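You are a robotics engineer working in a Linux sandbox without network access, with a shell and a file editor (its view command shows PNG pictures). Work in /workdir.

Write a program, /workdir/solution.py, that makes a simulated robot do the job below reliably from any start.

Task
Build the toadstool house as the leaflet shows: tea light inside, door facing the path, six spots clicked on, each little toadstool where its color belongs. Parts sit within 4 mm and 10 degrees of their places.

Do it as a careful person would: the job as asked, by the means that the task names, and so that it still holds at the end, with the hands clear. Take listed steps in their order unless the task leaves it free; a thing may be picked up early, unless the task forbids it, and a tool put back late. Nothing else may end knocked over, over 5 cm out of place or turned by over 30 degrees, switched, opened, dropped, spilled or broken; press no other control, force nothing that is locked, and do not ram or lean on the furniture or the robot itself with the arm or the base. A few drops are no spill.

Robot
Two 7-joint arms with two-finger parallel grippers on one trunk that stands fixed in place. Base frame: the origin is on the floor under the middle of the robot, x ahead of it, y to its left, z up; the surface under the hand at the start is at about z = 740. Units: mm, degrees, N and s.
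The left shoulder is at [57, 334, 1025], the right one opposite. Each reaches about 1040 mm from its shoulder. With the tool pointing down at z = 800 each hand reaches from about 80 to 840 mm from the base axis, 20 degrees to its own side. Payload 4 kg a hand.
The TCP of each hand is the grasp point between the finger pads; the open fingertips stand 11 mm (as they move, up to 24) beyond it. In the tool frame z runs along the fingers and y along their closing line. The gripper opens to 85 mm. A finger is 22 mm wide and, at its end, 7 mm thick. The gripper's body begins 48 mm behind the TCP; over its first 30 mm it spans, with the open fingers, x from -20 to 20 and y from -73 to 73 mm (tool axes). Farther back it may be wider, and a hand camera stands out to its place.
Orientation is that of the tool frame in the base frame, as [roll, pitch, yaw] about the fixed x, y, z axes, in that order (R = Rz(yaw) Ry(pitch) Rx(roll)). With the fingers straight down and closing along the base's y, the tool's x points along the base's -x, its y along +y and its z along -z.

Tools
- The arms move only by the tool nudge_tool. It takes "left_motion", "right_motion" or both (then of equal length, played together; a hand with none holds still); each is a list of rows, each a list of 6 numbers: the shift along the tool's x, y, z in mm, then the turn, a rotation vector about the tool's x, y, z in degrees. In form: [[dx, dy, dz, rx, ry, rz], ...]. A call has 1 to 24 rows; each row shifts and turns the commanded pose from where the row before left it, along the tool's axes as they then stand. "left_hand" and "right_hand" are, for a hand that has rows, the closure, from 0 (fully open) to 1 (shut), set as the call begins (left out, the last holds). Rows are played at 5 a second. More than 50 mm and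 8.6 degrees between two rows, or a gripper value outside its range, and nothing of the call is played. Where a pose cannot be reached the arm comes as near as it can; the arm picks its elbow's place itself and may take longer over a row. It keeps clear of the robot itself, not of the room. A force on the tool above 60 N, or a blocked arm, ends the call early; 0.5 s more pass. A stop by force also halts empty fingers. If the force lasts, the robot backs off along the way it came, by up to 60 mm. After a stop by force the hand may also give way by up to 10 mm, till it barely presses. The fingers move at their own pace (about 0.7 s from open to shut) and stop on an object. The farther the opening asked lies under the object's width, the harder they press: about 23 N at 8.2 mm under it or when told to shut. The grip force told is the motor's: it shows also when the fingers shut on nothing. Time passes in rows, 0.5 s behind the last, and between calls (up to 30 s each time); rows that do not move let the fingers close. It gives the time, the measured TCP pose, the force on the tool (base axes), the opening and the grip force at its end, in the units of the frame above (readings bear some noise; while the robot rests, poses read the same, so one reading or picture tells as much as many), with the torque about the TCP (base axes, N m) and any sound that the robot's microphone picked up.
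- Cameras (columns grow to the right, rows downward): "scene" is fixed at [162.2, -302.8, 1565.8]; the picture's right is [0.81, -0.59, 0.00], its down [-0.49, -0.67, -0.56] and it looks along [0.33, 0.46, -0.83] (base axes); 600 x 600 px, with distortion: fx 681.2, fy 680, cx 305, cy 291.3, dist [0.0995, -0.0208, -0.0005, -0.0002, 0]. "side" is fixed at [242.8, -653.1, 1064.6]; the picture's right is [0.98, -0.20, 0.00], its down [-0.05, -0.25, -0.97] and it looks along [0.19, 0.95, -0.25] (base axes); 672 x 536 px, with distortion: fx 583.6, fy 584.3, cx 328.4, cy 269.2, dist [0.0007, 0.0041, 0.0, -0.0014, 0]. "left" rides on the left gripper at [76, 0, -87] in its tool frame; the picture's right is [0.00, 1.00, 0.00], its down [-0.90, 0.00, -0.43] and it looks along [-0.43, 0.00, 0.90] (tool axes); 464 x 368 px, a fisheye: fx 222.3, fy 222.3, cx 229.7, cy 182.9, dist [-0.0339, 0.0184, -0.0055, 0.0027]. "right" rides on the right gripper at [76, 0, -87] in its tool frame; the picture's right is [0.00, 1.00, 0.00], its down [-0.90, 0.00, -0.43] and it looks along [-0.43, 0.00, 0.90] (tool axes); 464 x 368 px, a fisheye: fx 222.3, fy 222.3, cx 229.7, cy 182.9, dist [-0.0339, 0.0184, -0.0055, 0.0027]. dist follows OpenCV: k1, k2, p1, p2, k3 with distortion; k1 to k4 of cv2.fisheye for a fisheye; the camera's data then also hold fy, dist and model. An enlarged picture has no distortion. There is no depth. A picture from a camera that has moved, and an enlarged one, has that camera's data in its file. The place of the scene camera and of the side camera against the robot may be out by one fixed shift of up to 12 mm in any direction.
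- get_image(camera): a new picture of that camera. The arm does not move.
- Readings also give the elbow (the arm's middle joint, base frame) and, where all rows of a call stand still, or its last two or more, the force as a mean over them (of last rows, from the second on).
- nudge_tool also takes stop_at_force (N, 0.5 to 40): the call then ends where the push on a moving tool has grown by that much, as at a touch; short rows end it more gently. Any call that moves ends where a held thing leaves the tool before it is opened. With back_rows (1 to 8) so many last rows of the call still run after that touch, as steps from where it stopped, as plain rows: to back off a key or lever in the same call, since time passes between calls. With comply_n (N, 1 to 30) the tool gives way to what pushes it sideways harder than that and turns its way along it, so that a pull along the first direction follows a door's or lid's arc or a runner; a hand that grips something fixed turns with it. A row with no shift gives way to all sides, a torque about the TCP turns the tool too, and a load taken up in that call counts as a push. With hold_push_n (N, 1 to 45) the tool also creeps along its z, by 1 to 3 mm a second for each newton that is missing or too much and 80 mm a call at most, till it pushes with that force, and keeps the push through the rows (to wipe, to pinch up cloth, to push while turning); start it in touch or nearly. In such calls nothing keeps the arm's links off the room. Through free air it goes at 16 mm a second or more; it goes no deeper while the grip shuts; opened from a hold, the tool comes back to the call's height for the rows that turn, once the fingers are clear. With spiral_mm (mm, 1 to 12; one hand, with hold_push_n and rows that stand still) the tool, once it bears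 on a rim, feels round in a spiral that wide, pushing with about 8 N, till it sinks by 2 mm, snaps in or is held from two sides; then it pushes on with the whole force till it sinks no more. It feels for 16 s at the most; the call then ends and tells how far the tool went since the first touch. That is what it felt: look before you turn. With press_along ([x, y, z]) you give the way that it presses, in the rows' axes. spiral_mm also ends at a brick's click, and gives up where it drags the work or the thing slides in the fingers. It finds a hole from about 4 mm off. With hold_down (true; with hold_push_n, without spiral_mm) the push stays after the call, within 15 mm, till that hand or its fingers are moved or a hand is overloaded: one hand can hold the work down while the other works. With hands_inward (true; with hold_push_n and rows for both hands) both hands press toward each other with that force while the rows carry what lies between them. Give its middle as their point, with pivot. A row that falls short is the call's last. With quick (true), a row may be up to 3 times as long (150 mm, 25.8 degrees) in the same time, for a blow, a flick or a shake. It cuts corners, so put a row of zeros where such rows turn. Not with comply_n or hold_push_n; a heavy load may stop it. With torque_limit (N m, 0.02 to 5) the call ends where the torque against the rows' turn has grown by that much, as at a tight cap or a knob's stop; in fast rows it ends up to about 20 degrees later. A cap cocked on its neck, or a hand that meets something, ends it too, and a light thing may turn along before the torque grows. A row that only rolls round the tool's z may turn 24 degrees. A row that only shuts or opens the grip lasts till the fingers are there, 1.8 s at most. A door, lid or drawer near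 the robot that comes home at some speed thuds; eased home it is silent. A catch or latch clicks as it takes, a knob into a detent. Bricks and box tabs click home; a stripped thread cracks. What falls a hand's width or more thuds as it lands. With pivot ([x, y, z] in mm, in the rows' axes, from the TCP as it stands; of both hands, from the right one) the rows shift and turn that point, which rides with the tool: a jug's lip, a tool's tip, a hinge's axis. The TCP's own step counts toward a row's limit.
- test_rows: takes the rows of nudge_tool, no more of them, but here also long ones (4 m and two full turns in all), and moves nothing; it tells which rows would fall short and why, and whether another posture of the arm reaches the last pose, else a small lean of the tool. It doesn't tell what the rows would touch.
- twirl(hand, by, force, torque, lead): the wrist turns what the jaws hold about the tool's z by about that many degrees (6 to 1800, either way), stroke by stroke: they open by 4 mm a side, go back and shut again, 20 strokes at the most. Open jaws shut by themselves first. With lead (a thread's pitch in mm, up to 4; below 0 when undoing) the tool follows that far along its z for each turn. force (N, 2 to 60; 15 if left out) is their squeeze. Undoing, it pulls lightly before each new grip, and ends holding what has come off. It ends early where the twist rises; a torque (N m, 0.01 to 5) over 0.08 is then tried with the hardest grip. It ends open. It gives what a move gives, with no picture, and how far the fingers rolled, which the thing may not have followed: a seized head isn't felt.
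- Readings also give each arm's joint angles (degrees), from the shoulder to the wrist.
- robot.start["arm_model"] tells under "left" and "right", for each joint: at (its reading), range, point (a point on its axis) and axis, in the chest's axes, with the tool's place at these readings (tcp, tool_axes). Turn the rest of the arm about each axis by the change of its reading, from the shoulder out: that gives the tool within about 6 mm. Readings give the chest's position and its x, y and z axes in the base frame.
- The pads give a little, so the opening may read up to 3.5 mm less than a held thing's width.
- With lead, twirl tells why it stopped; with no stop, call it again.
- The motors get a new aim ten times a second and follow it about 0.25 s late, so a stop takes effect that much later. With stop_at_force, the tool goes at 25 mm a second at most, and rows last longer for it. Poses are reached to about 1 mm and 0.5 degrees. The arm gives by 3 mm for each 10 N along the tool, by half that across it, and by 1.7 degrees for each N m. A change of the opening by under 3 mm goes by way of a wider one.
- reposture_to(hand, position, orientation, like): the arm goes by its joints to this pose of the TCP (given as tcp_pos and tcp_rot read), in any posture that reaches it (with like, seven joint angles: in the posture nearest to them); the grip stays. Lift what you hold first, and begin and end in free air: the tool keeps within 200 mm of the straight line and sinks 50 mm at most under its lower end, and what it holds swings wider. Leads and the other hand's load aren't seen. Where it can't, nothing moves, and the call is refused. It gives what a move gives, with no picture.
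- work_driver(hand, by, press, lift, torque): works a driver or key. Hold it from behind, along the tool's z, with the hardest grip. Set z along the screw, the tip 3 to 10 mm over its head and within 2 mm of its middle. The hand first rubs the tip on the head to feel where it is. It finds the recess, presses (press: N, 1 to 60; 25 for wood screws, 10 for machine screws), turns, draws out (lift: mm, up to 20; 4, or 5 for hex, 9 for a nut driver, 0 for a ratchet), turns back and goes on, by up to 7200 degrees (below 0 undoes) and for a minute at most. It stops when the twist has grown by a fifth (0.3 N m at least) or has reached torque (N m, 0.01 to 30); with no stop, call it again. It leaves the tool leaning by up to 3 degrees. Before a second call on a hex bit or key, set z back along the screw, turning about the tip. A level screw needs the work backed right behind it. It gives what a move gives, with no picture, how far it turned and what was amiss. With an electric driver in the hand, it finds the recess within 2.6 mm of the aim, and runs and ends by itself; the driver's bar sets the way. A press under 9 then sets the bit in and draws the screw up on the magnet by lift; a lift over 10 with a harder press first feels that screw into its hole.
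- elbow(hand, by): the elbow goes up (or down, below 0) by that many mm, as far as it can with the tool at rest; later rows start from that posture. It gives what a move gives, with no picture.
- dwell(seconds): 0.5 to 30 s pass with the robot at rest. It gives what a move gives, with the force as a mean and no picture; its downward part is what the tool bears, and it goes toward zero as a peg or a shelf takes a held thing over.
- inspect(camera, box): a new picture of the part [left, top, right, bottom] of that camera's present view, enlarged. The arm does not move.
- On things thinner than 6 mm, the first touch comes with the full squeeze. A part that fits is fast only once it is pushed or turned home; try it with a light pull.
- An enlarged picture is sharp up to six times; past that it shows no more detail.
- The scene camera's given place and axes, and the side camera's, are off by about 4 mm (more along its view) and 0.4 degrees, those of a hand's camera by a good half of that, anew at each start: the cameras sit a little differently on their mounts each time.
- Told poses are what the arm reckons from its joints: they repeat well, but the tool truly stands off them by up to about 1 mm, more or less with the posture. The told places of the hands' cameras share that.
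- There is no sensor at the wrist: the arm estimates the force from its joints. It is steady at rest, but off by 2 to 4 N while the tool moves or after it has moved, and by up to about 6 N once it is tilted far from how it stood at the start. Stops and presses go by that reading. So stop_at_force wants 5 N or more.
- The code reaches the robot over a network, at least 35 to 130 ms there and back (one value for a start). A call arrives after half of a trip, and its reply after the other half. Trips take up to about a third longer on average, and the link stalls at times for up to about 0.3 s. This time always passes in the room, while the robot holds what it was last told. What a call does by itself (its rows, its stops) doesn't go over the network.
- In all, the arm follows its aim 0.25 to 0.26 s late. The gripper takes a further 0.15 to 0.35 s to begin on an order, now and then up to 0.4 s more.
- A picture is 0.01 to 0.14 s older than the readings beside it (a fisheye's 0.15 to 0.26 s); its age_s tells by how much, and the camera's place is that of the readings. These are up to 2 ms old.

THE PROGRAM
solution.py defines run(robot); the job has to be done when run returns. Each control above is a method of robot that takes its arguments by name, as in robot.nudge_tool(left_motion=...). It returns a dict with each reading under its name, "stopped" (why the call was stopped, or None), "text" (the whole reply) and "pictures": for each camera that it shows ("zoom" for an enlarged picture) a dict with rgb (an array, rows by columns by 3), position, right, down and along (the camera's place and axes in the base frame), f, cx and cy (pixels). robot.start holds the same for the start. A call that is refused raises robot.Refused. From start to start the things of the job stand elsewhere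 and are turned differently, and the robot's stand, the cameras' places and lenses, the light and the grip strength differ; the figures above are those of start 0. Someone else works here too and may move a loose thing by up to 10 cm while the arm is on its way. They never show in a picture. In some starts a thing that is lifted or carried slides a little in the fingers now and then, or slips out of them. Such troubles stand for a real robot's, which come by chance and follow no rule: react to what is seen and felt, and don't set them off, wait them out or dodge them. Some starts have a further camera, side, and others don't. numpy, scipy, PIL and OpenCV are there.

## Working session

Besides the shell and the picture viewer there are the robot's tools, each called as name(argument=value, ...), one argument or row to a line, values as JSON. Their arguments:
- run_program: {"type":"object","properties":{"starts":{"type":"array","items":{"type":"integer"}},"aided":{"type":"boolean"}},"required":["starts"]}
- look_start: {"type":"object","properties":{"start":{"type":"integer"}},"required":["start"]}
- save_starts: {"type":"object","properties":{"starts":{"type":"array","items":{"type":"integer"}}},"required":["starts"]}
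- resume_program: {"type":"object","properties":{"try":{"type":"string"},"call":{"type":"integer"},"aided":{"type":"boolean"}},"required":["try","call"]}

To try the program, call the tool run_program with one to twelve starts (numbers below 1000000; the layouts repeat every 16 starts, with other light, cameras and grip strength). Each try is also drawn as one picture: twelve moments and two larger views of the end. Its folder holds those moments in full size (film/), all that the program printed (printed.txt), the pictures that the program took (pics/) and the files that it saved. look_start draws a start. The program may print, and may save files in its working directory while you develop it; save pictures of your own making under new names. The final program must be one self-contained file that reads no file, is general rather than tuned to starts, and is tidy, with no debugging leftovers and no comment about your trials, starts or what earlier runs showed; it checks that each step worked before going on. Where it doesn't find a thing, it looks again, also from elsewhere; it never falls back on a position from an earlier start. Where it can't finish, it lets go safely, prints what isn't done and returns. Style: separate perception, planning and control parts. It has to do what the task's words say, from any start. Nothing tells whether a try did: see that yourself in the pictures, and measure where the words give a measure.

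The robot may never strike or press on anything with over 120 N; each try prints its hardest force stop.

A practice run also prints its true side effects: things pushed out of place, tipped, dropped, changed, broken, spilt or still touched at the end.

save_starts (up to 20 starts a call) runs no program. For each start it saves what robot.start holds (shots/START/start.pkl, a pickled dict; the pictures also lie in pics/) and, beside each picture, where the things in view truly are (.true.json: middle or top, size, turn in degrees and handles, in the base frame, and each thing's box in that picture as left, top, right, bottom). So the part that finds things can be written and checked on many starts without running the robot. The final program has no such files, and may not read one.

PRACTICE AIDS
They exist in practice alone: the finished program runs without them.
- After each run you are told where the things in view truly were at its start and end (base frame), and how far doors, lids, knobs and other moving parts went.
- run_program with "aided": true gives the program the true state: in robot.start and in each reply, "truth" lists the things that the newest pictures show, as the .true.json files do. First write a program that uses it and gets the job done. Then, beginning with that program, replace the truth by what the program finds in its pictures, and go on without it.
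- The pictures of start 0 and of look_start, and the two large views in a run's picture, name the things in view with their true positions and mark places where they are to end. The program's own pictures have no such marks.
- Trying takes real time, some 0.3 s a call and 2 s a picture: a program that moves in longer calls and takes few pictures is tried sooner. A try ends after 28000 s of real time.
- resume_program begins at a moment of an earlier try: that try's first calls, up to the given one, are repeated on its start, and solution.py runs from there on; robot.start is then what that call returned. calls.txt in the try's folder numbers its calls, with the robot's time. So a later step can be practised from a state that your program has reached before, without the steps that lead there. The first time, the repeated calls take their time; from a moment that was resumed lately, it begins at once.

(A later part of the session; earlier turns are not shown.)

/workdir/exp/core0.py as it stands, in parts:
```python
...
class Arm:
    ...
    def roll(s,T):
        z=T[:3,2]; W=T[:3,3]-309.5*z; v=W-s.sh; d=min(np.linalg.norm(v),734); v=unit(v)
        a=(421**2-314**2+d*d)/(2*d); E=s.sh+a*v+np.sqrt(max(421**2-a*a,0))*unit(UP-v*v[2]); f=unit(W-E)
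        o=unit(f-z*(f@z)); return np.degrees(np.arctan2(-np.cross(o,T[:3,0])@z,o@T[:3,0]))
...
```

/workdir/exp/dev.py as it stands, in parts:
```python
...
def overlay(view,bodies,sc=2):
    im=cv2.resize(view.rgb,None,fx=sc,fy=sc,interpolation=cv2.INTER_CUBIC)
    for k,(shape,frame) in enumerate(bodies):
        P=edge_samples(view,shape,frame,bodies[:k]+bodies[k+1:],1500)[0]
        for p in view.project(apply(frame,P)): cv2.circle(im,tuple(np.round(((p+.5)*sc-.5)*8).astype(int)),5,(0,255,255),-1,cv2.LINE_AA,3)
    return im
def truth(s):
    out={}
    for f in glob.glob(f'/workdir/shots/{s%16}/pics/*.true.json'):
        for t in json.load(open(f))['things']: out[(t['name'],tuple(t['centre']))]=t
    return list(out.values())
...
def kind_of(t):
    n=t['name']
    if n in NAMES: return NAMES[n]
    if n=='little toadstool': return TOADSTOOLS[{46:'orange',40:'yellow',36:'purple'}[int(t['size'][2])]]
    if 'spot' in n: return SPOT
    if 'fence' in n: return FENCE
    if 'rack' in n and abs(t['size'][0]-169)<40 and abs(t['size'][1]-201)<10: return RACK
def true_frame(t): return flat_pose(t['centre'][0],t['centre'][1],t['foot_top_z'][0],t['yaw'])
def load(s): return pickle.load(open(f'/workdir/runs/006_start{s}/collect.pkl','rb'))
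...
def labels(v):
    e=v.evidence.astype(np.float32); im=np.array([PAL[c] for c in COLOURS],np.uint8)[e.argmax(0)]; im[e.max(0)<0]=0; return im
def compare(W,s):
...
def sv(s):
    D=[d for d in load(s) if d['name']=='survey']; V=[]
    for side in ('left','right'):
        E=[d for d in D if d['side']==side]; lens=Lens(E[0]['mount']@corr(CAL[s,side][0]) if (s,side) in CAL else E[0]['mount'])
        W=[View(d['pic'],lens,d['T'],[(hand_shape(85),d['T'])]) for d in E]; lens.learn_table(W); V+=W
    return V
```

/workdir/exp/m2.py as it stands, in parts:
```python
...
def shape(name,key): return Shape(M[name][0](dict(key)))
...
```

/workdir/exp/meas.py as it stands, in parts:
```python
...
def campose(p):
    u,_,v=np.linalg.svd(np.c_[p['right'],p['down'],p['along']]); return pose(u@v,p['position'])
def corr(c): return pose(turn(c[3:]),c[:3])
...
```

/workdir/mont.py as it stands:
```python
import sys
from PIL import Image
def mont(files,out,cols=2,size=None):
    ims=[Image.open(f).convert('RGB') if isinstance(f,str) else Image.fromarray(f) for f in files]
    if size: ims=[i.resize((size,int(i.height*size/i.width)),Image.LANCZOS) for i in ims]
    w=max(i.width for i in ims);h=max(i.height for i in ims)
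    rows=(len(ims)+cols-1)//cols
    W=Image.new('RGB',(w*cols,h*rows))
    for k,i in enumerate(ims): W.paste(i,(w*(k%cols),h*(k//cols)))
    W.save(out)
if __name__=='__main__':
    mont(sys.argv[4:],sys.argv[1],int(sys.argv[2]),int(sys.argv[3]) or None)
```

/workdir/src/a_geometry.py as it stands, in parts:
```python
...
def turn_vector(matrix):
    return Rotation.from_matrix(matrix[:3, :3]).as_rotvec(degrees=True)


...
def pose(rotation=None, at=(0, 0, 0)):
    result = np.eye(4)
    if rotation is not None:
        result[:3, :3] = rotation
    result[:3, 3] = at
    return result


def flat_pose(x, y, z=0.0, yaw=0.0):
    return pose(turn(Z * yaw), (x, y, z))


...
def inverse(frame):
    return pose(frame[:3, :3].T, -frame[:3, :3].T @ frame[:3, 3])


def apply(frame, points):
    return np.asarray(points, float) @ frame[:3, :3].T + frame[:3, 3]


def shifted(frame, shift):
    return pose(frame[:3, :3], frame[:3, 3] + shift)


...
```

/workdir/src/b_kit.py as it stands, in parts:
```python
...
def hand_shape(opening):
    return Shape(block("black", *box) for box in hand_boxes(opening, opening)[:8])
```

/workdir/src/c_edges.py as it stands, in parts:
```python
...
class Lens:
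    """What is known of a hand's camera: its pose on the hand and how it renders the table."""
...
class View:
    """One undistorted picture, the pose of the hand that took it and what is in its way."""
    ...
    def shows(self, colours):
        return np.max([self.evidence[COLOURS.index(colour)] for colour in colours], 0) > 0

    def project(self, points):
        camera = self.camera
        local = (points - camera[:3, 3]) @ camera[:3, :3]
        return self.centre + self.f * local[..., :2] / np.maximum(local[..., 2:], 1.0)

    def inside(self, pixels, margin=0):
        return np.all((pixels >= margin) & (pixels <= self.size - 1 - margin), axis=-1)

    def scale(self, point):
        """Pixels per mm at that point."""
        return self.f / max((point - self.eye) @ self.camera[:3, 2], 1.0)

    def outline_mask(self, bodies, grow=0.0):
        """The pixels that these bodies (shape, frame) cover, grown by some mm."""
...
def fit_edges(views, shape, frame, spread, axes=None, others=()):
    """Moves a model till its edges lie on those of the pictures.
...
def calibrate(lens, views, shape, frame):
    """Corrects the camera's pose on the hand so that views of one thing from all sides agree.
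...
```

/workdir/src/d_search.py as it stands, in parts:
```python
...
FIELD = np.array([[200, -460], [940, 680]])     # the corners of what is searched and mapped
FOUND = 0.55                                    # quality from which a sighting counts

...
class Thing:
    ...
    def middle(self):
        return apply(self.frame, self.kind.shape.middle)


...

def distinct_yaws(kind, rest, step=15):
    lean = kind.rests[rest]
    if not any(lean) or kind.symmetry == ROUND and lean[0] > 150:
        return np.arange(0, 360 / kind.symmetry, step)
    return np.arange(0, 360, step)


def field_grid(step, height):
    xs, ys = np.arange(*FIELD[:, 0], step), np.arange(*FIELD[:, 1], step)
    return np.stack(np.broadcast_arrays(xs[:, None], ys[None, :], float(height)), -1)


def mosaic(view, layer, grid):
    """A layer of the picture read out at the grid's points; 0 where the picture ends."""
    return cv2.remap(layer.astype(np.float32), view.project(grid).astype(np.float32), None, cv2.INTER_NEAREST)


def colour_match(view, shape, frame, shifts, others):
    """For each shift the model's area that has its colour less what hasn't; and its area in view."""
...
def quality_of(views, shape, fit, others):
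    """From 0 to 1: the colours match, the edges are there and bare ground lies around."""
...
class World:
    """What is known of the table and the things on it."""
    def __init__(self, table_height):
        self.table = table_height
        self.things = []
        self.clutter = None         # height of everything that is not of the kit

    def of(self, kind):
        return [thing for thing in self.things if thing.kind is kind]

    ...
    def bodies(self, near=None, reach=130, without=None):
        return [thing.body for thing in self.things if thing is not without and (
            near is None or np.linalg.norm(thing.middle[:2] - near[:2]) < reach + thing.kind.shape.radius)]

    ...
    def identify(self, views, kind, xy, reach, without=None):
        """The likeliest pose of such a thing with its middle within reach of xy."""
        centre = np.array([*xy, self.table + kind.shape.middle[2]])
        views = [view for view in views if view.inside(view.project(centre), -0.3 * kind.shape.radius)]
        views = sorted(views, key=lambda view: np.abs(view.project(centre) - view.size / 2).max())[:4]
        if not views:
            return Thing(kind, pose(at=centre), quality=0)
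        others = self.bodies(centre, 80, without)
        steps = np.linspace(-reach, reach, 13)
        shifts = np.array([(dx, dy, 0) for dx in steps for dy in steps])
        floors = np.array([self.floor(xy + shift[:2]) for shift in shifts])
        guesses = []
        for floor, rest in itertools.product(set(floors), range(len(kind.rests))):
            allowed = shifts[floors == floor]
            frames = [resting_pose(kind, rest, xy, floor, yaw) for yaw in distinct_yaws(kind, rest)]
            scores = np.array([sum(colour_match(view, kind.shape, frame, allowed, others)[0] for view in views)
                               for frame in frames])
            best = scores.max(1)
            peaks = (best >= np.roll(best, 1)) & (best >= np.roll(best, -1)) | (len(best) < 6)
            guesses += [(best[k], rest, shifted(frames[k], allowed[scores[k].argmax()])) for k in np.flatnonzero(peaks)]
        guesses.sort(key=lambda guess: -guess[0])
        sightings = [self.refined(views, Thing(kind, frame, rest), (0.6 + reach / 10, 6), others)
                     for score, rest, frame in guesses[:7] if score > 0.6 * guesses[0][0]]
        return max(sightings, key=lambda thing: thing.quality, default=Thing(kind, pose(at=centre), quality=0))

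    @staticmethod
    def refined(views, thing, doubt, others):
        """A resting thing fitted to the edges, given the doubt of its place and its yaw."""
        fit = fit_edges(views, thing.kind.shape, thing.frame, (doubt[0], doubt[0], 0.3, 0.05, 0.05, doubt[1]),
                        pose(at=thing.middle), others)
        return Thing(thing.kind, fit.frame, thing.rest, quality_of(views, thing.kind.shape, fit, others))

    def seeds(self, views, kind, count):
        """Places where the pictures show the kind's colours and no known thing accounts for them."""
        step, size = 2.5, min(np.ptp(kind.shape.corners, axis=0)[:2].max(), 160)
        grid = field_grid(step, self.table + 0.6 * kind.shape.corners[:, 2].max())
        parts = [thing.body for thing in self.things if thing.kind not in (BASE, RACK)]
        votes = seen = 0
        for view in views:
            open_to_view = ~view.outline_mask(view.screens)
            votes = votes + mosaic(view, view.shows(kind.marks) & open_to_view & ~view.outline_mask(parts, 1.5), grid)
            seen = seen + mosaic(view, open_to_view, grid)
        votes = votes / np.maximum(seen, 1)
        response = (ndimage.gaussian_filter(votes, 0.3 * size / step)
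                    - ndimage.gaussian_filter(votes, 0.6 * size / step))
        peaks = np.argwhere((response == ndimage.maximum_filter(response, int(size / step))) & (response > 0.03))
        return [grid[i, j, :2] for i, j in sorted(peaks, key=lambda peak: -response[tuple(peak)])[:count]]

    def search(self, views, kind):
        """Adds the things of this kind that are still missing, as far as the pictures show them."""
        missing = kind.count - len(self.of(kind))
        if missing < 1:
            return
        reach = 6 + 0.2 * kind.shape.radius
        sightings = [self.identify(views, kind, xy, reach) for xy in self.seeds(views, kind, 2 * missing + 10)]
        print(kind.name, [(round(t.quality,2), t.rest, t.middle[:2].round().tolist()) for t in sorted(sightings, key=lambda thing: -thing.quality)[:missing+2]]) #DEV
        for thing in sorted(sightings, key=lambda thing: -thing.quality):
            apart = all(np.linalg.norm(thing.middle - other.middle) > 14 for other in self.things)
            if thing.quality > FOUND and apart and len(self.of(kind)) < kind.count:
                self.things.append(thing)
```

```bash
cd /workdir; python3 - <<'E'
p='/workdir/src/d_search.py'
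s=open(p).read()
s=s.replace('''def distinct_yaws(kind, rest, step=15):
    lean = kind.rests[rest]
''','''def distinct_yaws(kind, rest):
    lean, step = kind.rests[rest], 15 if kind.shape.radius < 100 else 5
''')
s=s.replace('''        self.clutter = None         # height of everything that is not of the kit
''','''        self.clutter = np.zeros(field_grid(MAP_STEP, 0).shape[:2])      # heights of what is not of the kit
''')
s=s.replace('''FOUND = 0.55 ''','''MAP_STEP = 2.0
FOUND = 0.55 ''')
old=s[s.index("            best = scores.max(1)"):s.index("    @staticmethod\n    def refined")]
s=s.replace(old,'''            best = scores.max(1)
            peaks = np.flatnonzero((best >= np.roll(best, 1)) & (best >= np.roll(best, -1)) | (len(best) < 6))
            guesses += [(best[k], Thing(kind, shifted(frames[k], allowed[scores[k].argmax()]), rest))
                        for k in peaks[np.argsort(-best[peaks])][:max(3, 6 // len(kind.rests))]]
        least = max(0.55 * max(score for score, _ in guesses), 0.02 * kind.shape.radius ** 2)
        sightings = [self.refined(views, thing, (0.6 + reach / 12, min(6, 300 / kind.shape.radius)), others)
                     for score, thing in guesses if score > least]
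        sightings = sorted(sightings, key=lambda thing: -thing.quality)[:3]
        sightings = [self.refined(views, thing, (1, 2), others) for thing in sightings]
        return max(sightings, key=lambda thing: thing.quality * (0.93 if thing.rest else 1),
                   default=Thing(kind, pose(at=centre), quality=0))

''')
old=s[s.index("    def seeds(self"):s.index("    def search(self")]
s=s.replace(old,'''    def map_clutter(self, views):
        """Carves away the space through which a picture shows bare table or a known thing."""
        layers = [(~view.outline_mask(view.screens),
                   ndimage.binary_opening(view.shows(["table"])) | view.outline_mask(self.bodies(), 3.5))
                  for view in views]
        heights = np.zeros_like(self.clutter)
        for level in (4, 19, 34, 49):
            grid = field_grid(MAP_STEP, self.table + level)
            carved = sum(mosaic(view, in_sight & clear, grid) for view, (in_sight, clear) in zip(views, layers)) > 0
            heights[ndimage.binary_opening(~carved, np.ones((2, 2)))] = level + 9
        behind = np.zeros(heights.shape[1])
        for row, x in zip(heights, grid[:, 0, 0]):       # the leaflet rises away from the robot
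            behind = (behind + MAP_STEP) * (row > 50) * (x > 680)
            row += np.minimum(1.8 * behind, 280)
        grid = field_grid(MAP_STEP, self.table)
        unseen = sum(mosaic(view, in_sight, grid) for view, (in_sight, _) in zip(views, layers)) == 0
        heights[unseen] = np.maximum(heights[unseen], 220)
        heights[:np.argmax(np.mean(heights == 0, axis=1) > 0.25) + 2] = -1      # before the table's edge
        self.clutter = heights

    def seeds(self, views, kind, count):
        """Places where the pictures show the kind's colours and nothing else accounts for them."""
        size = min(np.ptp(kind.shape.corners, axis=0)[:2].max(), 160) / MAP_STEP
        grid = field_grid(MAP_STEP, self.table + 0.6 * kind.shape.corners[:, 2].max())
        parts = [thing.body for thing in self.things if thing.kind not in (BASE, RACK)]
        votes = seen = 0
        for view in views:
            in_sight = ~view.outline_mask(view.screens)
            votes = votes + mosaic(view, view.shows(kind.marks) & in_sight & ~view.outline_mask(parts, 1.5), grid)
            seen = seen + mosaic(view, in_sight, grid)
        votes = votes / np.maximum(seen, 1)
        response = ndimage.gaussian_filter(votes, 0.3 * size) - ndimage.gaussian_filter(votes, 0.6 * size)
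        peaks = (response == ndimage.maximum_filter(response, int(size))) & (response > 0.02)
        if kind in PARTS:
            core = ndimage.distance_transform_edt(self.clutter != 0) * MAP_STEP > 62
            peaks &= (self.clutter >= 0) & (ndimage.distance_transform_edt(~core) * MAP_STEP > 64)
        return grid[peaks][np.argsort(-response[peaks])[:count], :2]

''')
s=s.replace("self.seeds(views, kind, 2 * missing + 10)]","self.seeds(views, kind, 2 * missing + (10 if kind in PARTS else 2))]")
s=s.replace("(round(t.quality,2), t.rest, t.middle[:2].round().tolist())","'%.2f r%d %d,%d'%(t.quality, t.rest, *t.middle[:2])").replace("print(kind.name, [","print(kind.name[:6], len(sightings), [")
open(p,'w').write(s)
E
cat >> exp/dev.py <<'E'
def world_of(s,verbose=False):
    import io,contextlib
    V=sv(s); W=World(740); buf=io.StringIO()
    with contextlib.redirect_stdout(sys.stdout if verbose else buf):
        for k in (BASE,RACK): W.search(V,k)
        for k,lens in ((BASE,V[0].lens),(RACK,V[-1].lens)):
            th=W.of(k)[0]
            if s not in (0,5,10): th.frame,rms=calibrate(lens,[v for v in V if v.lens is lens and v.inside(v.project(th.middle),-30)],k.shape,th.frame); th.frame[2,3]=740
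            th.frame=W.refined([v for v in V if v.lens is lens],th,(1,1),[]).frame
        W.map_clutter(V)
        for k in PARTS:
            t=time.time(); W.search(V,k); print(' %.0fs '%(time.time()-t),end='')
        W.map_clutter(V)
    pickle.dump((W.table,W.clutter,[(t.kind.name,t.frame,t.rest) for t in W.things]),open(f'/tmp/world{s}.pkl','wb'))
    return W
E
cat > /tmp/t.py <<'E'
exec(open('/workdir/exp/dev.py').read())
for s in map(int,sys.argv[1:]):
    t=time.time(); W=world_of(s,True)
    print('\nSTART',s,'%.0fs'%(time.time()-t),compare(W,s))
E
export OMP_NUM_THREADS=1 OPENBLAS_NUM_THREADS=1; python3 /tmp/t.py 10 5 > /tmp/o1 2>&1 & python3 /tmp/t.py 15 9 > /tmp/o2 2>&1; wait; cat /tmp/o1 /tmp/o2 | tr -d "'"
```

```text
garden 3 [0.86 r0 496,104, 0.41 r0 501,90, 0.00 r0 814,-22]
rack 4 [0.79 r0 550,-133, 0.33 r0 406,-429, 0.00 r0 556,560]
roof 1 [0.84 r0 678,335]
 1s wall 12 [0.83 r0 522,321, 0.00 r0 430,334, 0.00 r0 694,-216]
 3s tea li 12 [0.62 r0 424,334, 0.44 r1 691,-229, 0.33 r1 724,23]
 7s fence 14 [0.49 r0 552,-88, 0.43 r0 566,-174, 0.26 r0 398,-129, 0.25 r0 438,108]
 7s door 12 [0.77 r0 479,-74, 0.55 r1 699,-217, 0.49 r3 547,-88]
 12s purple 1 [0.91 r0 341,4]
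 1s yellow 1 [0.71 r2 656,-75]
 1s orange 1 [0.86 r0 398,-166]
 1s window 14 [0.90 r1 690,-218, 0.65 r0 646,91, 0.53 r4 547,-89, 0.48 r0 548,-76]
 13s chimne 12 [0.80 r0 732,17, 0.42 r1 790,291, 0.42 r0 381,-341]
 3s spot 22 [0.88 r0 385,-114, 0.87 r0 345,-180, 0.85 r0 525,-265, 0.85 r0 343,-285, 0.85 r0 343,185, 0.72 r0 377,-327, 0.69 r0 746,106, 0.58 r0 411,105]
 9s 
START 10 69s [MISSING fence, MISSING fence]
garden 2 [0.80 r0 589,108, 0.77 r0 590,109]
rack 4 [0.74 r0 524,-140, 0.23 r0 365,-409, 0.00 r0 508,562]
roof 1 [0.86 r0 552,341]
 1s wall 11 [0.84 r0 330,283, 0.00 r0 378,78, 0.00 r0 534,-190]
 2s tea li 12 [0.70 r0 370,73, 0.56 r1 381,-270, 0.00 r0 346,-122]
 5s fence 12 [0.33 r0 392,-275, 0.00 r0 656,98, 0.00 r0 348,-120, 0.00 r0 356,130]
 3s door 12 [0.66 r0 464,-71, 0.47 r4 528,-184, 0.46 r1 386,-273]
 9s purple 1 [0.76 r0 425,-21]
 1s yellow 1 [0.77 r0 410,179]
 1s orange 1 [0.68 r0 581,-96]
 1s window 14 [0.83 r0 289,-40, 0.68 r3 392,-167, 0.52 r3 528,-178, 0.48 r1 388,-274]
 9s chimne 12 [0.91 r0 380,-281, 0.42 r1 326,-336, 0.36 r1 754,301]
 3s spot 22 [0.92 r0 648,-269, 0.89 r0 347,205, 0.87 r0 395,-271, 0.85 r0 349,131, 0.78 r0 340,-121, 0.77 r1 328,-324, 0.53 r0 607,107, 0.50 r0 673,93]
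 8s 
START 5 52s [MISSING fence, MISSING fence]
garden 3 [0.77 r0 638,160, 0.59 r0 642,157, 0.00 r0 882,16]
rack 4 [0.63 r0 652,-65, 0.22 r0 473,-379, 0.00 r0 660,-350]
roof 1 [0.87 r0 660,370]
 1s wall 11 [0.81 r0 435,325, 0.00 r0 676,-112, 0.00 r0 674,-10]
 4s tea li 12 [0.68 r0 424,246, 0.25 r1 644,231, 0.22 r1 699,-114]
 6s fence 14 [0.50 r0 666,-20, 0.49 r0 667,-108, 0.25 r0 643,221, 0.00 r0 436,48]
 7s door 12 [0.63 r0 594,4, 0.43 r1 852,-39, 0.40 r4 425,-297]
 14s purple 1 [0.80 r0 707,8]
 2s yellow 1 [0.62 r0 383,28]
 1s orange 1 [0.72 r0 674,-200]
 1s window 14 [0.68 r0 788,13, 0.66 r0 475,-155, 0.51 r1 834,341, 0.41 r1 853,-47]
 16s chimne 12 [0.68 r0 707,-108, 0.47 r1 843,350, 0.38 r1 849,-44]
 4s spot 22 [0.78 r0 399,-187, 0.78 r0 464,-12, 0.77 r0 666,-250, 0.68 r0 640,198, 0.62 r0 470,109, 0.59 r0 636,244, 0.58 r0 429,50, 0.57 r0 633,221]
 12s 
START 15 82s [door d=[ 4.45  2.95 -0.15] yaw 1 lean 0/0, window d=[ 5.75  0.12 -0.43] yaw -1 lean 0/0, window d=[ 5.12  0.41 -0.5 ] yaw 1 lean 0/0, chimney d=[ 4.4  -0.33 -0.2 ] yaw 0 lean 0/0, orange toadstool d=[5.15 0.19 0.21] yaw 0 lean 0/0, yellow toadstool d=[ 4.16  1.75 -0.03] yaw 0 lean 0/0, purple toadstool d=[ 4.93 -0.02 -0.18] yaw 0 lean 0/0, MISSING fence, MISSING fence, spot d=[  5.85 -45.35   0.1 ] yaw 0 lean 0/0, spot d=[4.98 0.83 0.03] yaw 0 lean 0/0, spot d=[5.72 0.95 0.12] yaw 0 lean 0/0]
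garden 3 [0.68 r0 679,215, 0.61 r0 678,211, 0.00 r0 884,72]
rack 4 [0.63 r0 623,-42, 0.27 r0 462,716, 0.00 r0 476,-308]
roof 1 [0.83 r0 631,446]
 1s wall 12 [0.74 r0 464,364, 0.00 r0 632,-100, 0.00 r0 636,12]
 4s tea li 12 [0.63 r0 426,469, 0.43 r1 609,79, 0.28 r1 603,208]
 6s fence 14 [0.54 r0 632,-87, 0.33 r1 614,81, 0.29 r1 716,204, 0.27 r0 613,225]
 5s door 12 [0.62 r1 619,85, 0.60 r0 561,27, 0.43 r3 624,4]
 10s purple 1 [0.69 r0 756,-6]
 1s yellow 1 [0.62 r0 420,187]
 1s orange 1 [0.74 r0 818,-111]
 0s window 14 [0.58 r0 447,-146, 0.44 r1 844,400, 0.39 r0 558,20, 0.36 r0 458,54]
 9s chimne 12 [0.71 r0 461,55, 0.43 r1 837,392, 0.41 r1 840,5]
 5s spot 22 [0.87 r0 529,144, 0.84 r0 591,-173, 0.83 r0 374,107, 0.73 r0 475,-63, 0.72 r0 407,14, 0.68 r0 595,225, 0.67 r0 616,218, 0.60 r0 390,-141]
 10s 
START 9 65s [garden base d=[-3.03  0.58  0.68] yaw 0 lean 0/0, tea light d=[-3.72 -0.45  0.12] yaw 0 lean 0/0, wall d=[-4.04  1.08  0.59] yaw 1 lean 0/0, door d=[ 54.17  56.95 -29.94] yaw -90 lean 90/0, window d=[-3.35 -3.68 -0.51] yaw 2 lean 0/0, window d=[-174.35 -223.68   10.49] yaw 0 lean 0/90, chimney d=[-4.32 -1.53  0.26] yaw 0 lean 0/0, orange toadstool d=[ 0.57 -5.44  0.01] yaw 0 lean 0/0, MISSING fence, MISSING fence, spot d=[-3.61 -3.29  0.17] yaw 0 lean 0/0, spot d=[-3.74 -4.46  0.04] yaw 0 lean 0/0, spot d=[-3.76 -1.44  0.01] yaw 0 lean 0/0]
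```

```bash
cd /workdir; cat >> exp/dev.py <<'E'
def crop(im,view,p,r,sc=1):
    c=view.project(p)*sc; h=r*view.scale(p)*sc
    M=np.array([[140/h,0,140-c[0]*140/h],[0,140/h,140-c[1]*140/h]]); return cv2.warpAffine(im,M,(280,280),flags=cv2.INTER_LINEAR)
E
cat > /tmp/t.py <<'E'
exec(open('/workdir/exp/dev.py').read())
ims=[]
for s,names in ((10,('picket fence','battery tea light','window panel')),(5,('picket fence','door panel'))):
    V=sv(s); T=truth(s); W=World(740)
    for n in names:
        t=[t for t in T if t['name']==n and t['tilt']<1][0]; k=kind_of(t); th=Thing(k,true_frame(t))
        vs=sorted([v for v in V if v.inside(v.project(th.middle),10)],key=lambda v:np.abs(v.project(th.middle)-232).max())[:3]
        f=fit_edges(vs,k.shape,th.frame,(1,1,.3,.05,.05,2)); m=[colour_match(v,k.shape,f.frame,np.zeros((1,3)),[]) for v in vs]
        print(s,n,'sup %.2f'%f.support,['%.2f'%(a[0]/b) for a,b in m],quality_of(vs,k.shape,f,[]),(f.frame-th.frame)[:3,3])
        for v in (vs*3)[:3]: ims+=[crop(overlay(v,[(k.shape,f.frame)],3),v,th.middle,36,3),crop(labels(v),v,th.middle,36)]
mont(ims,'/tmp/m.png',6,280)
E
python3 /tmp/t.py
```

```text
10 picket fence sup 0.86 ['0.13', '0.00'] 0.4810932159024172 [-0.   -0.46 -0.1 ]
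10 battery tea light sup 0.61 ['0.90', '0.73', '0.62'] 0.6909517384582464 [-1.42  0.81  0.  ]
10 window panel sup 0.89 ['0.83', '0.49', '0.31'] 0.7162296393499922 [ 0.44  0.39 -0.06]
5 picket fence sup 0.66 ['-0.13', '0.07'] 0.3860920677909759 [ 0.31 -0.66 -0.04]
5 door panel sup 0.81 ['0.61', '0.30', '0.58'] 0.636310424697427 [-1.11 -0.63 -0.1 ]
```

View /tmp/m.png

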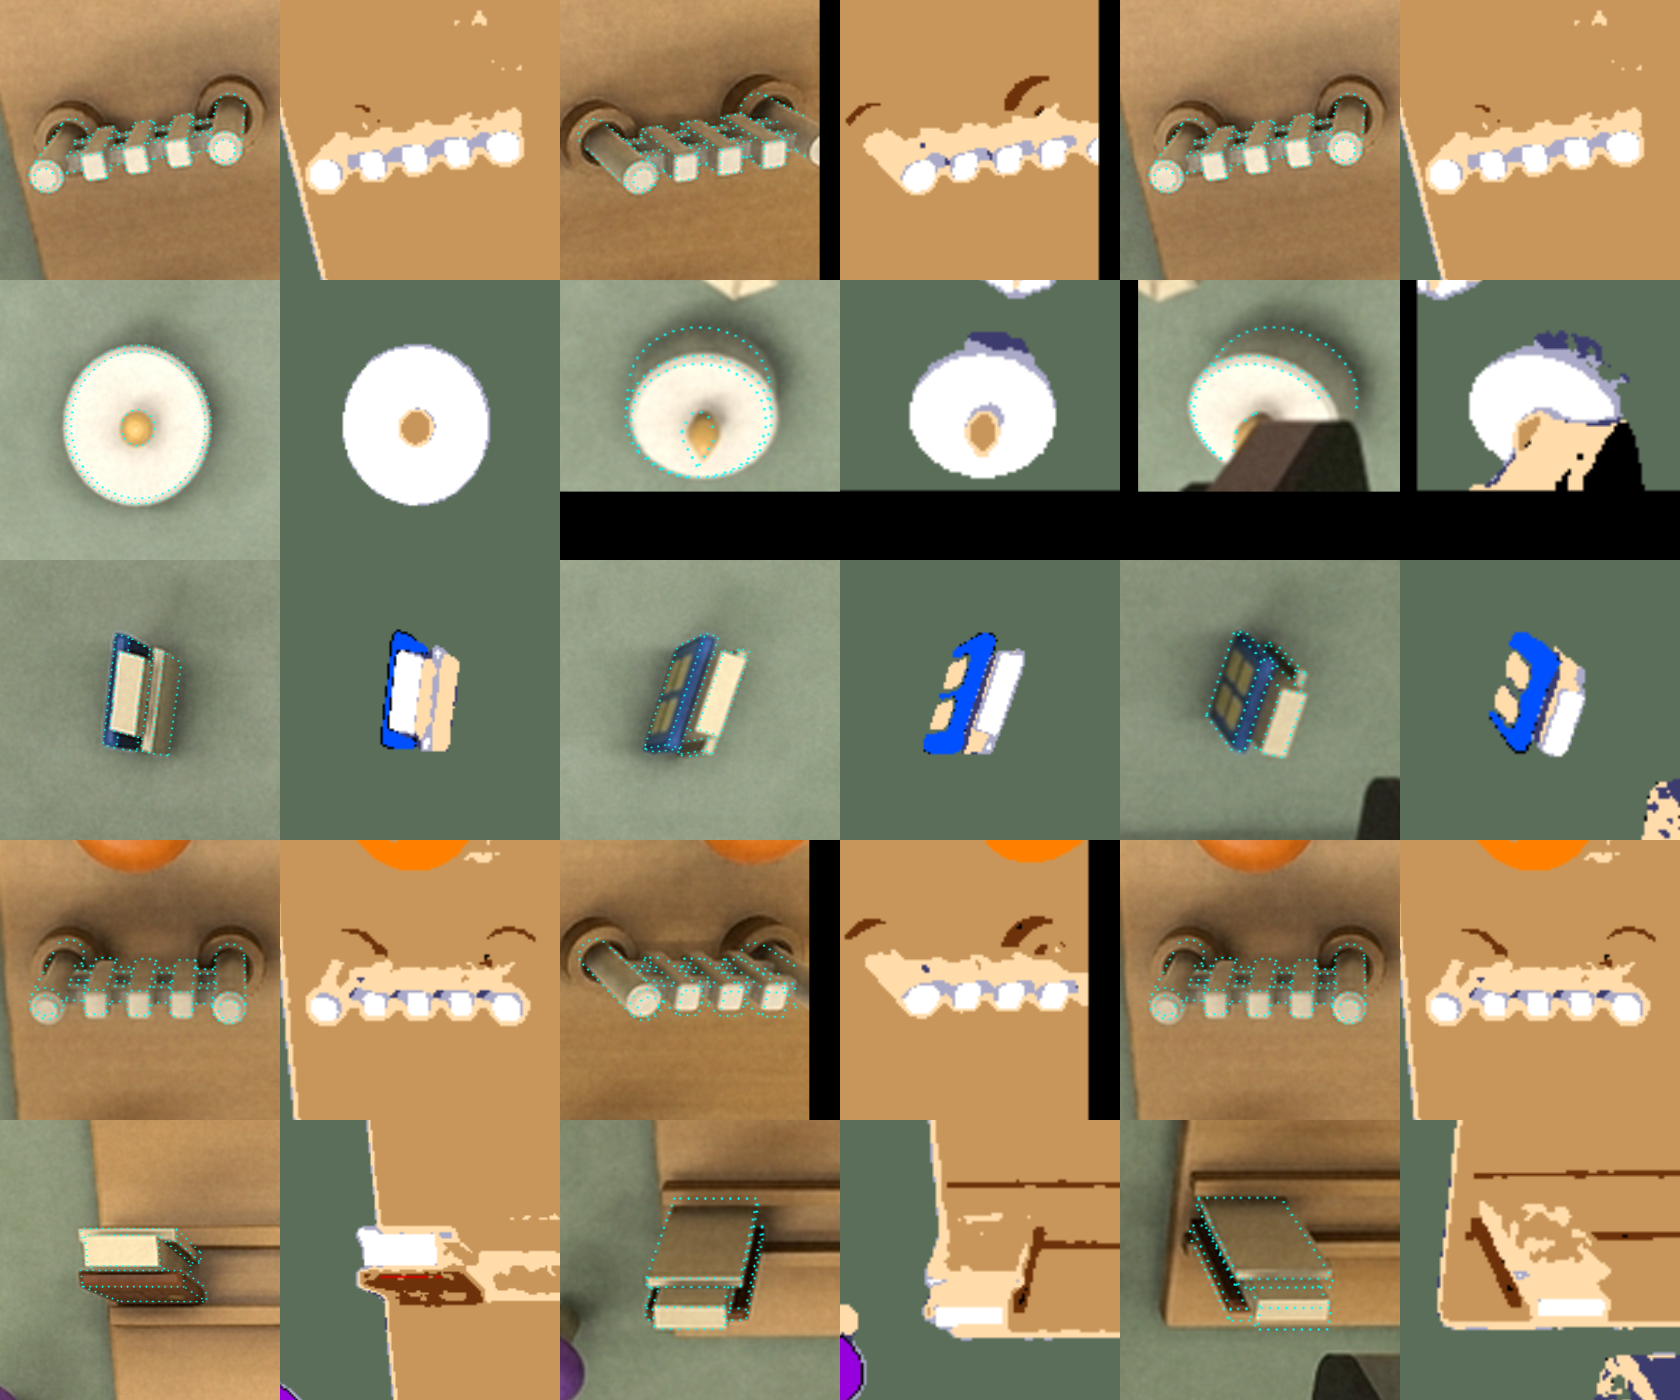

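```bash
cd /workdir; cat > /tmp/t.py <<'E'
exec(open('/workdir/exp/meas.py').read())
exec(open('/workdir/src/b_kit.py').read())
for f in ('runs/006_start10','runs/007_start10'):
    DD=pickle.load(open(f+'/collect.pkl','rb')); out=[]
    for d in DD:
        e=inverse(d['T'])@campose(d['pic'])@inverse(d['mount']); out.append('%.1f/%.2f'%(np.linalg.norm(e[:3,3]),np.linalg.norm(turn_vector(e))))
    print(' '.join(out))
print(DD[0]['pic']['position'],DD[0]['pic']['right'])
CAL=pickle.load(open('/workdir/exp/cal.pkl','rb'))
D5=pickle.load(open('runs/005_start0/collect.pkl','rb'))
ims=[]
for d in D+D5:
    if 'window' in d['name'] and 'held' not in d['name']:
        cam=d['T']@d['mount']@corr(CAL[0,d['side']][0]); v=View(d['pic'],cam)
        for F in (flat_pose(651,-41,740,-60),flat_pose(303,41,740,139)):
            if v.inside(v.project(F[:3,3]),20) and apply(inverse(F),v.eye)[1]<-60:
                gx,gz=np.meshgrid(np.arange(-16,16,.08),np.arange(30,-2,-.08)); px=v.project(apply(F,np.stack([gx,np.full_like(gx,-6),gz],-1))).astype(np.float32)
                im=cv2.remap(np.clip(v.rgb*1.8,0,255).astype(np.uint8),px,None,cv2.INTER_CUBIC); im[::25,::25]=255; im[375,::5]=255; im[::5,200]=255; ims.append(im)
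print(len(ims)); mont(ims[:3],'/tmp/m.png',3,400)
E
python3 /tmp/t.py
```

```text
0.9/0.17 0.9/0.18 0.9/0.18 0.9/0.19 0.6/0.20 1.3/0.17 1.1/0.22 1.3/0.07 0.5/0.12 1.3/0.17 0.9/0.16 0.8/0.28 2.1/0.17 2.1/0.11 2.1/0.11 2.1/0.11 1.8/0.15 1.5/0.24 2.3/0.09 1.9/0.13 1.3/0.14 1.9/0.15 1.7/0.16 2.1/0.19
0.8/0.13 0.8/0.13 0.8/0.13 0.7/0.10 1.2/0.15 1.0/0.11 0.8/0.16 0.9/0.10 0.4/0.07 0.6/0.09 1.8/0.11 1.8/0.12 1.8/0.11 0.6/0.08 1.4/0.08 1.7/0.11 2.2/0.14 1.1/0.11 1.1/0.04
[ 675.2 -150.1  988.4] [-0. -1. -0.]Traceback (most recent call last):
  File "/tmp/t.py", line 14, in <module>
    cam=d['T']@d['mount']@corr(CAL[0,d['side']][0]); v=View(d['pic'],cam)
        ~^^^^^
KeyError: 'T'
```

View /tmp/m.png

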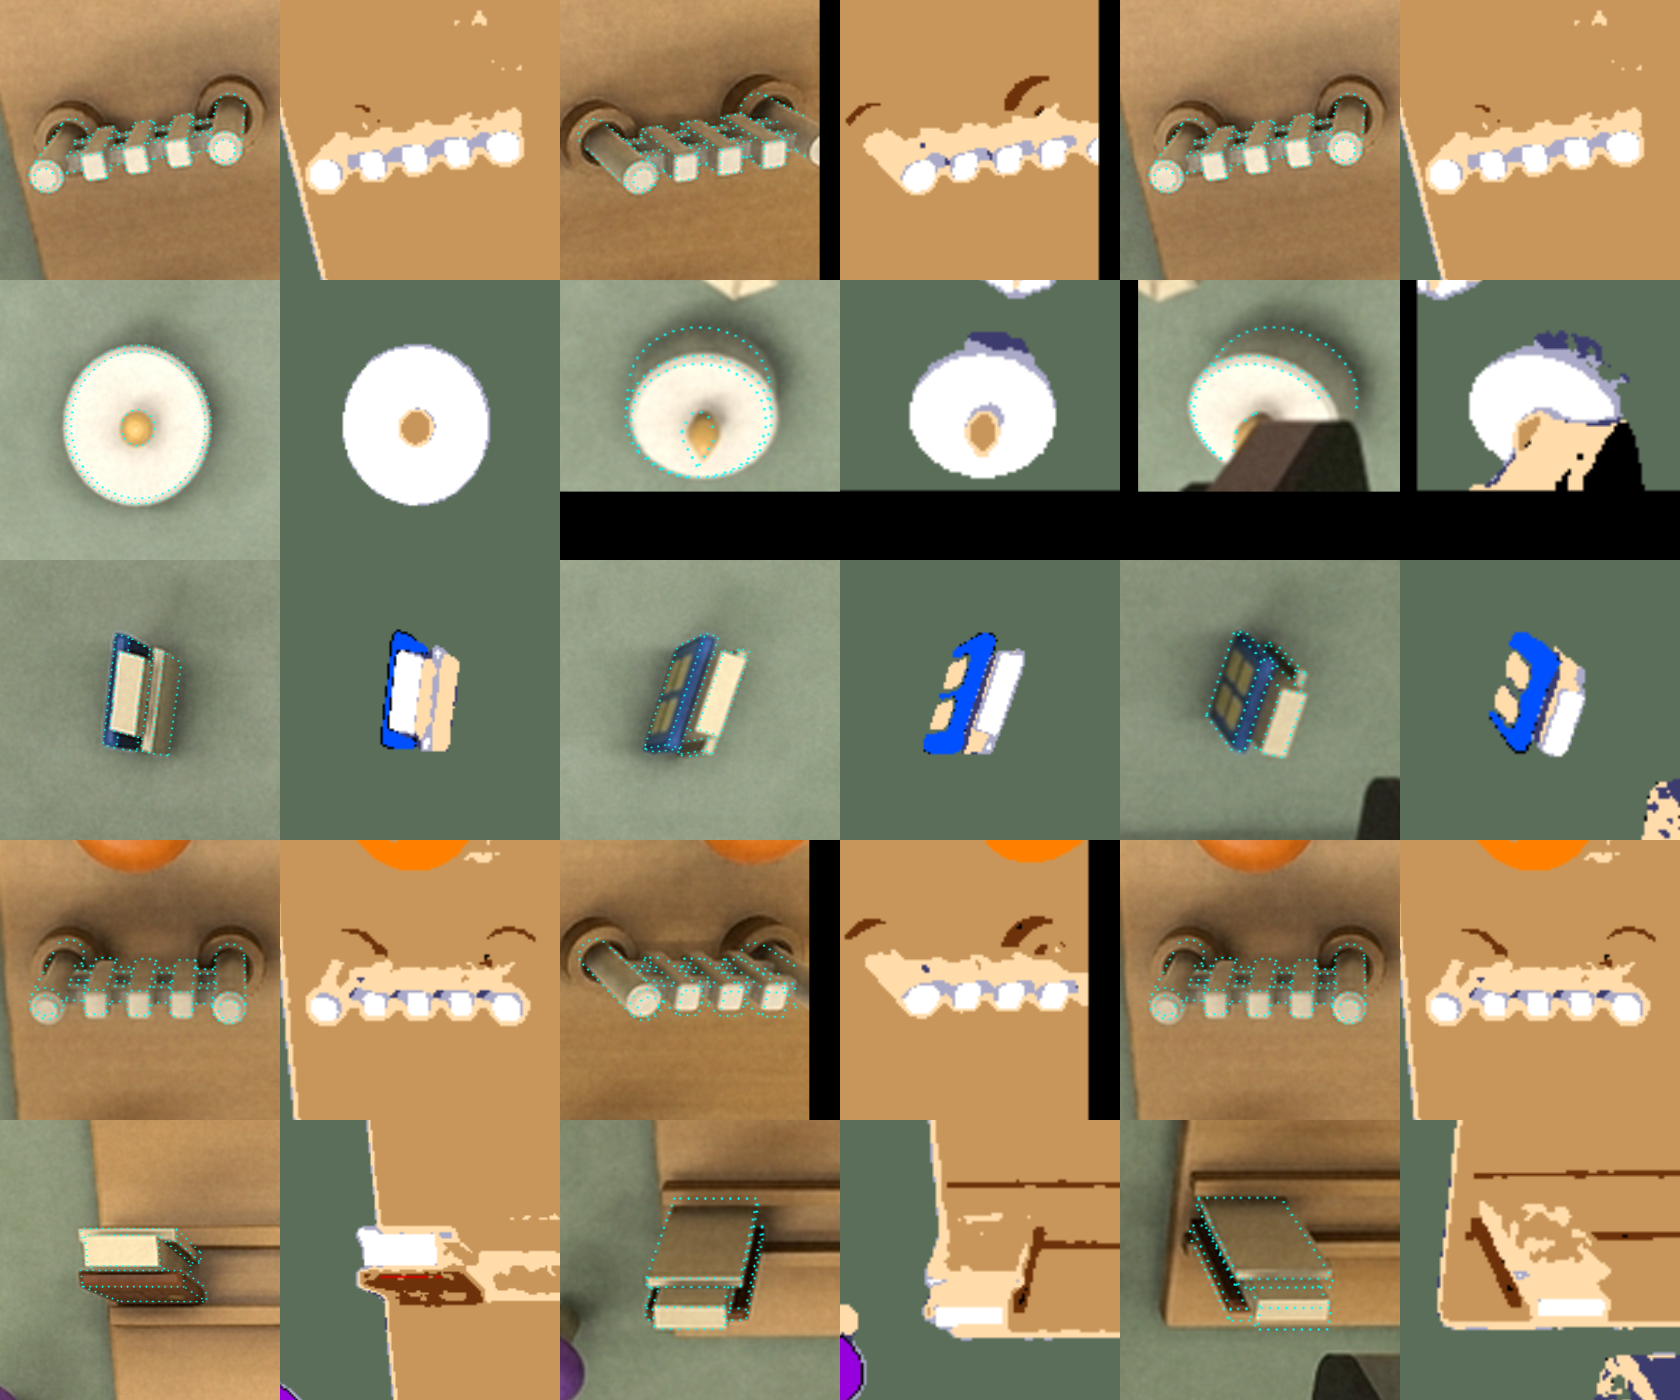

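```bash
cd /workdir; cat > /tmp/t.py <<'E'
exec(open('/workdir/exp/meas.py').read())
exec(open('/workdir/src/b_kit.py').read())
DD=pickle.load(open('runs/007_start10/collect.pkl','rb'))
for d in DD[2:]:
    C=campose(d['pic']); m=inverse(d['T'])@C; e=C[:3,:3]@(d['T']@d['mount'])[:3,:3].T
    print(d['side'][0],m[:3,3],'world d',C[:3,3]-(d['T']@d['mount'])[:3,3],turn_vector(e),d['T'][:3,3].round(),d['pic']['age_s'])
print(d['mount'][:3,3],repr(d['pic']['right']),d['pic']['down'].tolist())
CAL=pickle.load(open('/workdir/exp/cal.pkl','rb'))
D5=pickle.load(open('runs/005_start0/collect.pkl','rb'))
ims=[]
for d in D+D5:
    if 'window' in d['name'] and 'held' not in d['name'] and 'T' in d:
        cam=d['T']@d['mount']@corr(CAL[0,d['side']][0]); v=View(d['pic'],cam)
        for F in (flat_pose(651,-41,740,-60),flat_pose(303,41,740,139)):
            if v.inside(v.project(F[:3,3]),20) and apply(inverse(F),v.eye)[1]<-60:
                gx,gz=np.meshgrid(np.arange(-16,16,.08),np.arange(30,-2,-.08)); px=v.project(apply(F,np.stack([gx,np.full_like(gx,-6),gz],-1))).astype(np.float32)
                im=cv2.remap(np.clip(v.rgb*1.8,0,255).astype(np.uint8),px,None,cv2.INTER_CUBIC); im[::25,::25]=255; im[375,::5]=255; im[::5,200]=255; ims.append(im)
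print(len(ims)); mont(ims[:3],'/tmp/m2.png',3,400)
E
python3 /tmp/t.py
```

```text
r [ 75.45   0.17 -87.17] world d [-0.95 -0.27  0.07] [ 0.04 -0.11  0.05] [ 600. -150.  901.] 0.205
r [ 75.92   0.48 -87.37] world d [-0.55  0.52  0.27] [-0.06 -0.08  0.01] [486.  80. 890.] 0.173
r [ 75.17   0.29 -86.95] world d [-1.28  0.17  0.13] [ 0.03 -0.14  0.05] [535.  56. 879.] 0.195
r [ 75.24  -0.12 -87.09] world d [-0.82 -0.8  -0.11] [ 0.06 -0.09 -0.01] [497. 106. 892.] 0.179
r [ 75.37  -0.25 -87.37] world d [-0.82 -0.61 -0.32] [ 0.14 -0.08  0.04] [453.  60. 879.] 0.18
r [ 75.57  -0.74 -87.31] world d [-0.31 -0.98  0.31] [ 0.05 -0.03  0.09] [448. 143. 879.] 0.178
r [ 76.01   0.22 -87.31] world d [0.35 0.34 0.26] [-0.06  0.02 -0.02] [472.  94. 890.] 0.199
r [ 76.01   0.01 -87.6 ] world d [ 0.17 -0.06  0.62] [-0.02 -0.01  0.08] [432.  54. 868.] 0.199
l [ 76.    -0.77 -87.  ] world d [0.5  1.67 0.2 ] [-0.01 -0.11  0.02] [601. 250. 901.] 0.179
l [ 76.    -0.77 -87.  ] world d [0.5  1.67 0.2 ] [-0.01 -0.12  0.02] [601. 250. 901.] 0.175
l [ 76.    -0.77 -87.1 ] world d [0.5  1.67 0.3 ] [-0.01 -0.11  0.02] [601. 250. 901.] 0.158
l [ 74.92   0.83 -86.86] world d [0.57 0.06 0.11] [-0.03 -0.03 -0.07] [469. 105. 890.] 0.182
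l [ 75.16  -0.36 -86.62] world d [1.3  0.16 0.17] [-0.04 -0.05 -0.03] [462.  52. 879.] 0.16
l [ 75.5   -0.64 -87.12] world d [0.69 1.38 0.31] [ 0.01 -0.11 -0.03] [500. 103. 893.] 0.182
l [ 76.65  -0.68 -87.45] world d [-0.18  2.05 -0.04] [ 0.08 -0.12 -0.01] [518. 162. 878.] 0.183
l [ 76.47   0.52 -86.92] world d [-0.72  0.76  0.04] [ 0.08 -0.04 -0.06] [479. 124. 891.] 0.184
l [ 76.47   0.43 -87.11] world d [-0.82  0.72 -0.25] [0.03 0.   0.02] [428. 150. 867.] 0.164
[ 75.5   0.9 -86.8] array([0.85, 0.42, 0.32]) [0.0744, -0.6913, 0.7188]
1
```

```bash
cd /workdir; cat > /tmp/t.py <<'E'
exec(open('/workdir/exp/dev.py').read())
def campose(p):
    u,_,v=np.linalg.svd(np.c_[p['right'],p['down'],p['along']]); return pose(u@v,p['position'])
a=np.radians(25.5); NOM=pose(np.c_[[0,1,0],[-np.cos(a),0,-np.sin(a)],[-np.sin(a),0,np.cos(a)]],[76,0,-87])
for s in (0,5,10,16):
    D=pickle.load(open(f'runs/007_start{s}/collect.pkl','rb'))
    for side in ('left','right'):
        Bs=[d for d in D if d['name']=='base' and d['side']==side]; b=Bs[0]['base']; m0=Bs[0]['mount']; o=''
        M=[inverse(d['T'])@campose(d['pic']) for d in Bs]; NOM=pose(Rotation.from_matrix([m[:3,:3] for m in M]).mean().as_matrix(),[76,0,-87])
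        for mode in (0,1):
            lens=Lens(NOM); V=[View(d['pic'],lens,campose(d['pic'])@inverse(NOM) if mode else d['T'],[(hand_shape(85),d['T'])]) for d in Bs]
            F,rms=calibrate(lens,V,BASE.shape,flat_pose(b[0],b[1],740,b[2])); c=inverse(NOM)@lens.mount
            o+=' | %s %s rms %.2f'%(c[:3,3],F[:3,3]-[b[0],b[1],740],rms)
        print(s,side,o,'pitch %.2f'%np.degrees(np.arcsin(-NOM[0,2])))
E
python3 /tmp/t.py
```

```text
0 left  | [-0.2   0.42 -0.98] [ 0.11  0.16 -0.56] rms 0.12 | [-0.2   0.53 -1.68] [-0.57  0.66  0.02] rms 0.16 pitch 25.50
0 right  | [0.11 2.68 2.81] [ 0.03 -0.03  0.49] rms 0.23 | [0.07 2.25 2.83] [-0.23 -0.58  0.43] rms 0.24 pitch 25.48
5 left  | [-0.81  0.77  8.94] [ 0.02  0.13 -0.16] rms 0.16 | [-0.84  0.39  8.6 ] [-0.32 -0.62 -0.01] rms 0.15 pitch 25.48
5 right  | [ 1.01  0.8  -1.16] [ 0.2  -0.4  -0.58] rms 0.20 | [ 1.08  0.32 -0.9 ] [ 0.99 -0.23 -0.89] rms 0.21 pitch 25.49
10 left  | [0.56 1.95 1.07] [0.28 0.1  0.37] rms 0.16 | [0.64 1.21 1.71] [ 0.94  0.95 -0.49] rms 0.13 pitch 25.49
10 right  | [ 0.1  -0.7  -1.07] [ 0.72 -0.18 -0.38] rms 0.17 | [ 0.17 -0.79 -1.54] [ 0.37 -0.31  0.22] rms 0.12 pitch 25.48
16 left  | [-0.97 -0.83 -3.56] [-0.18 -0.19  0.13] rms 0.13 | [-0.82 -1.33 -3.18] [-0.72 -0.01 -0.5 ] rms 0.11 pitch 25.49
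16 right  | [-0.24 -2.55 -1.51] [-0.39 -0.97 -0.35] rms 0.34 | [-0.15 -2.76 -1.83] [ 0.08 -1.55  0.03] rms 0.30 pitch 25.47
```

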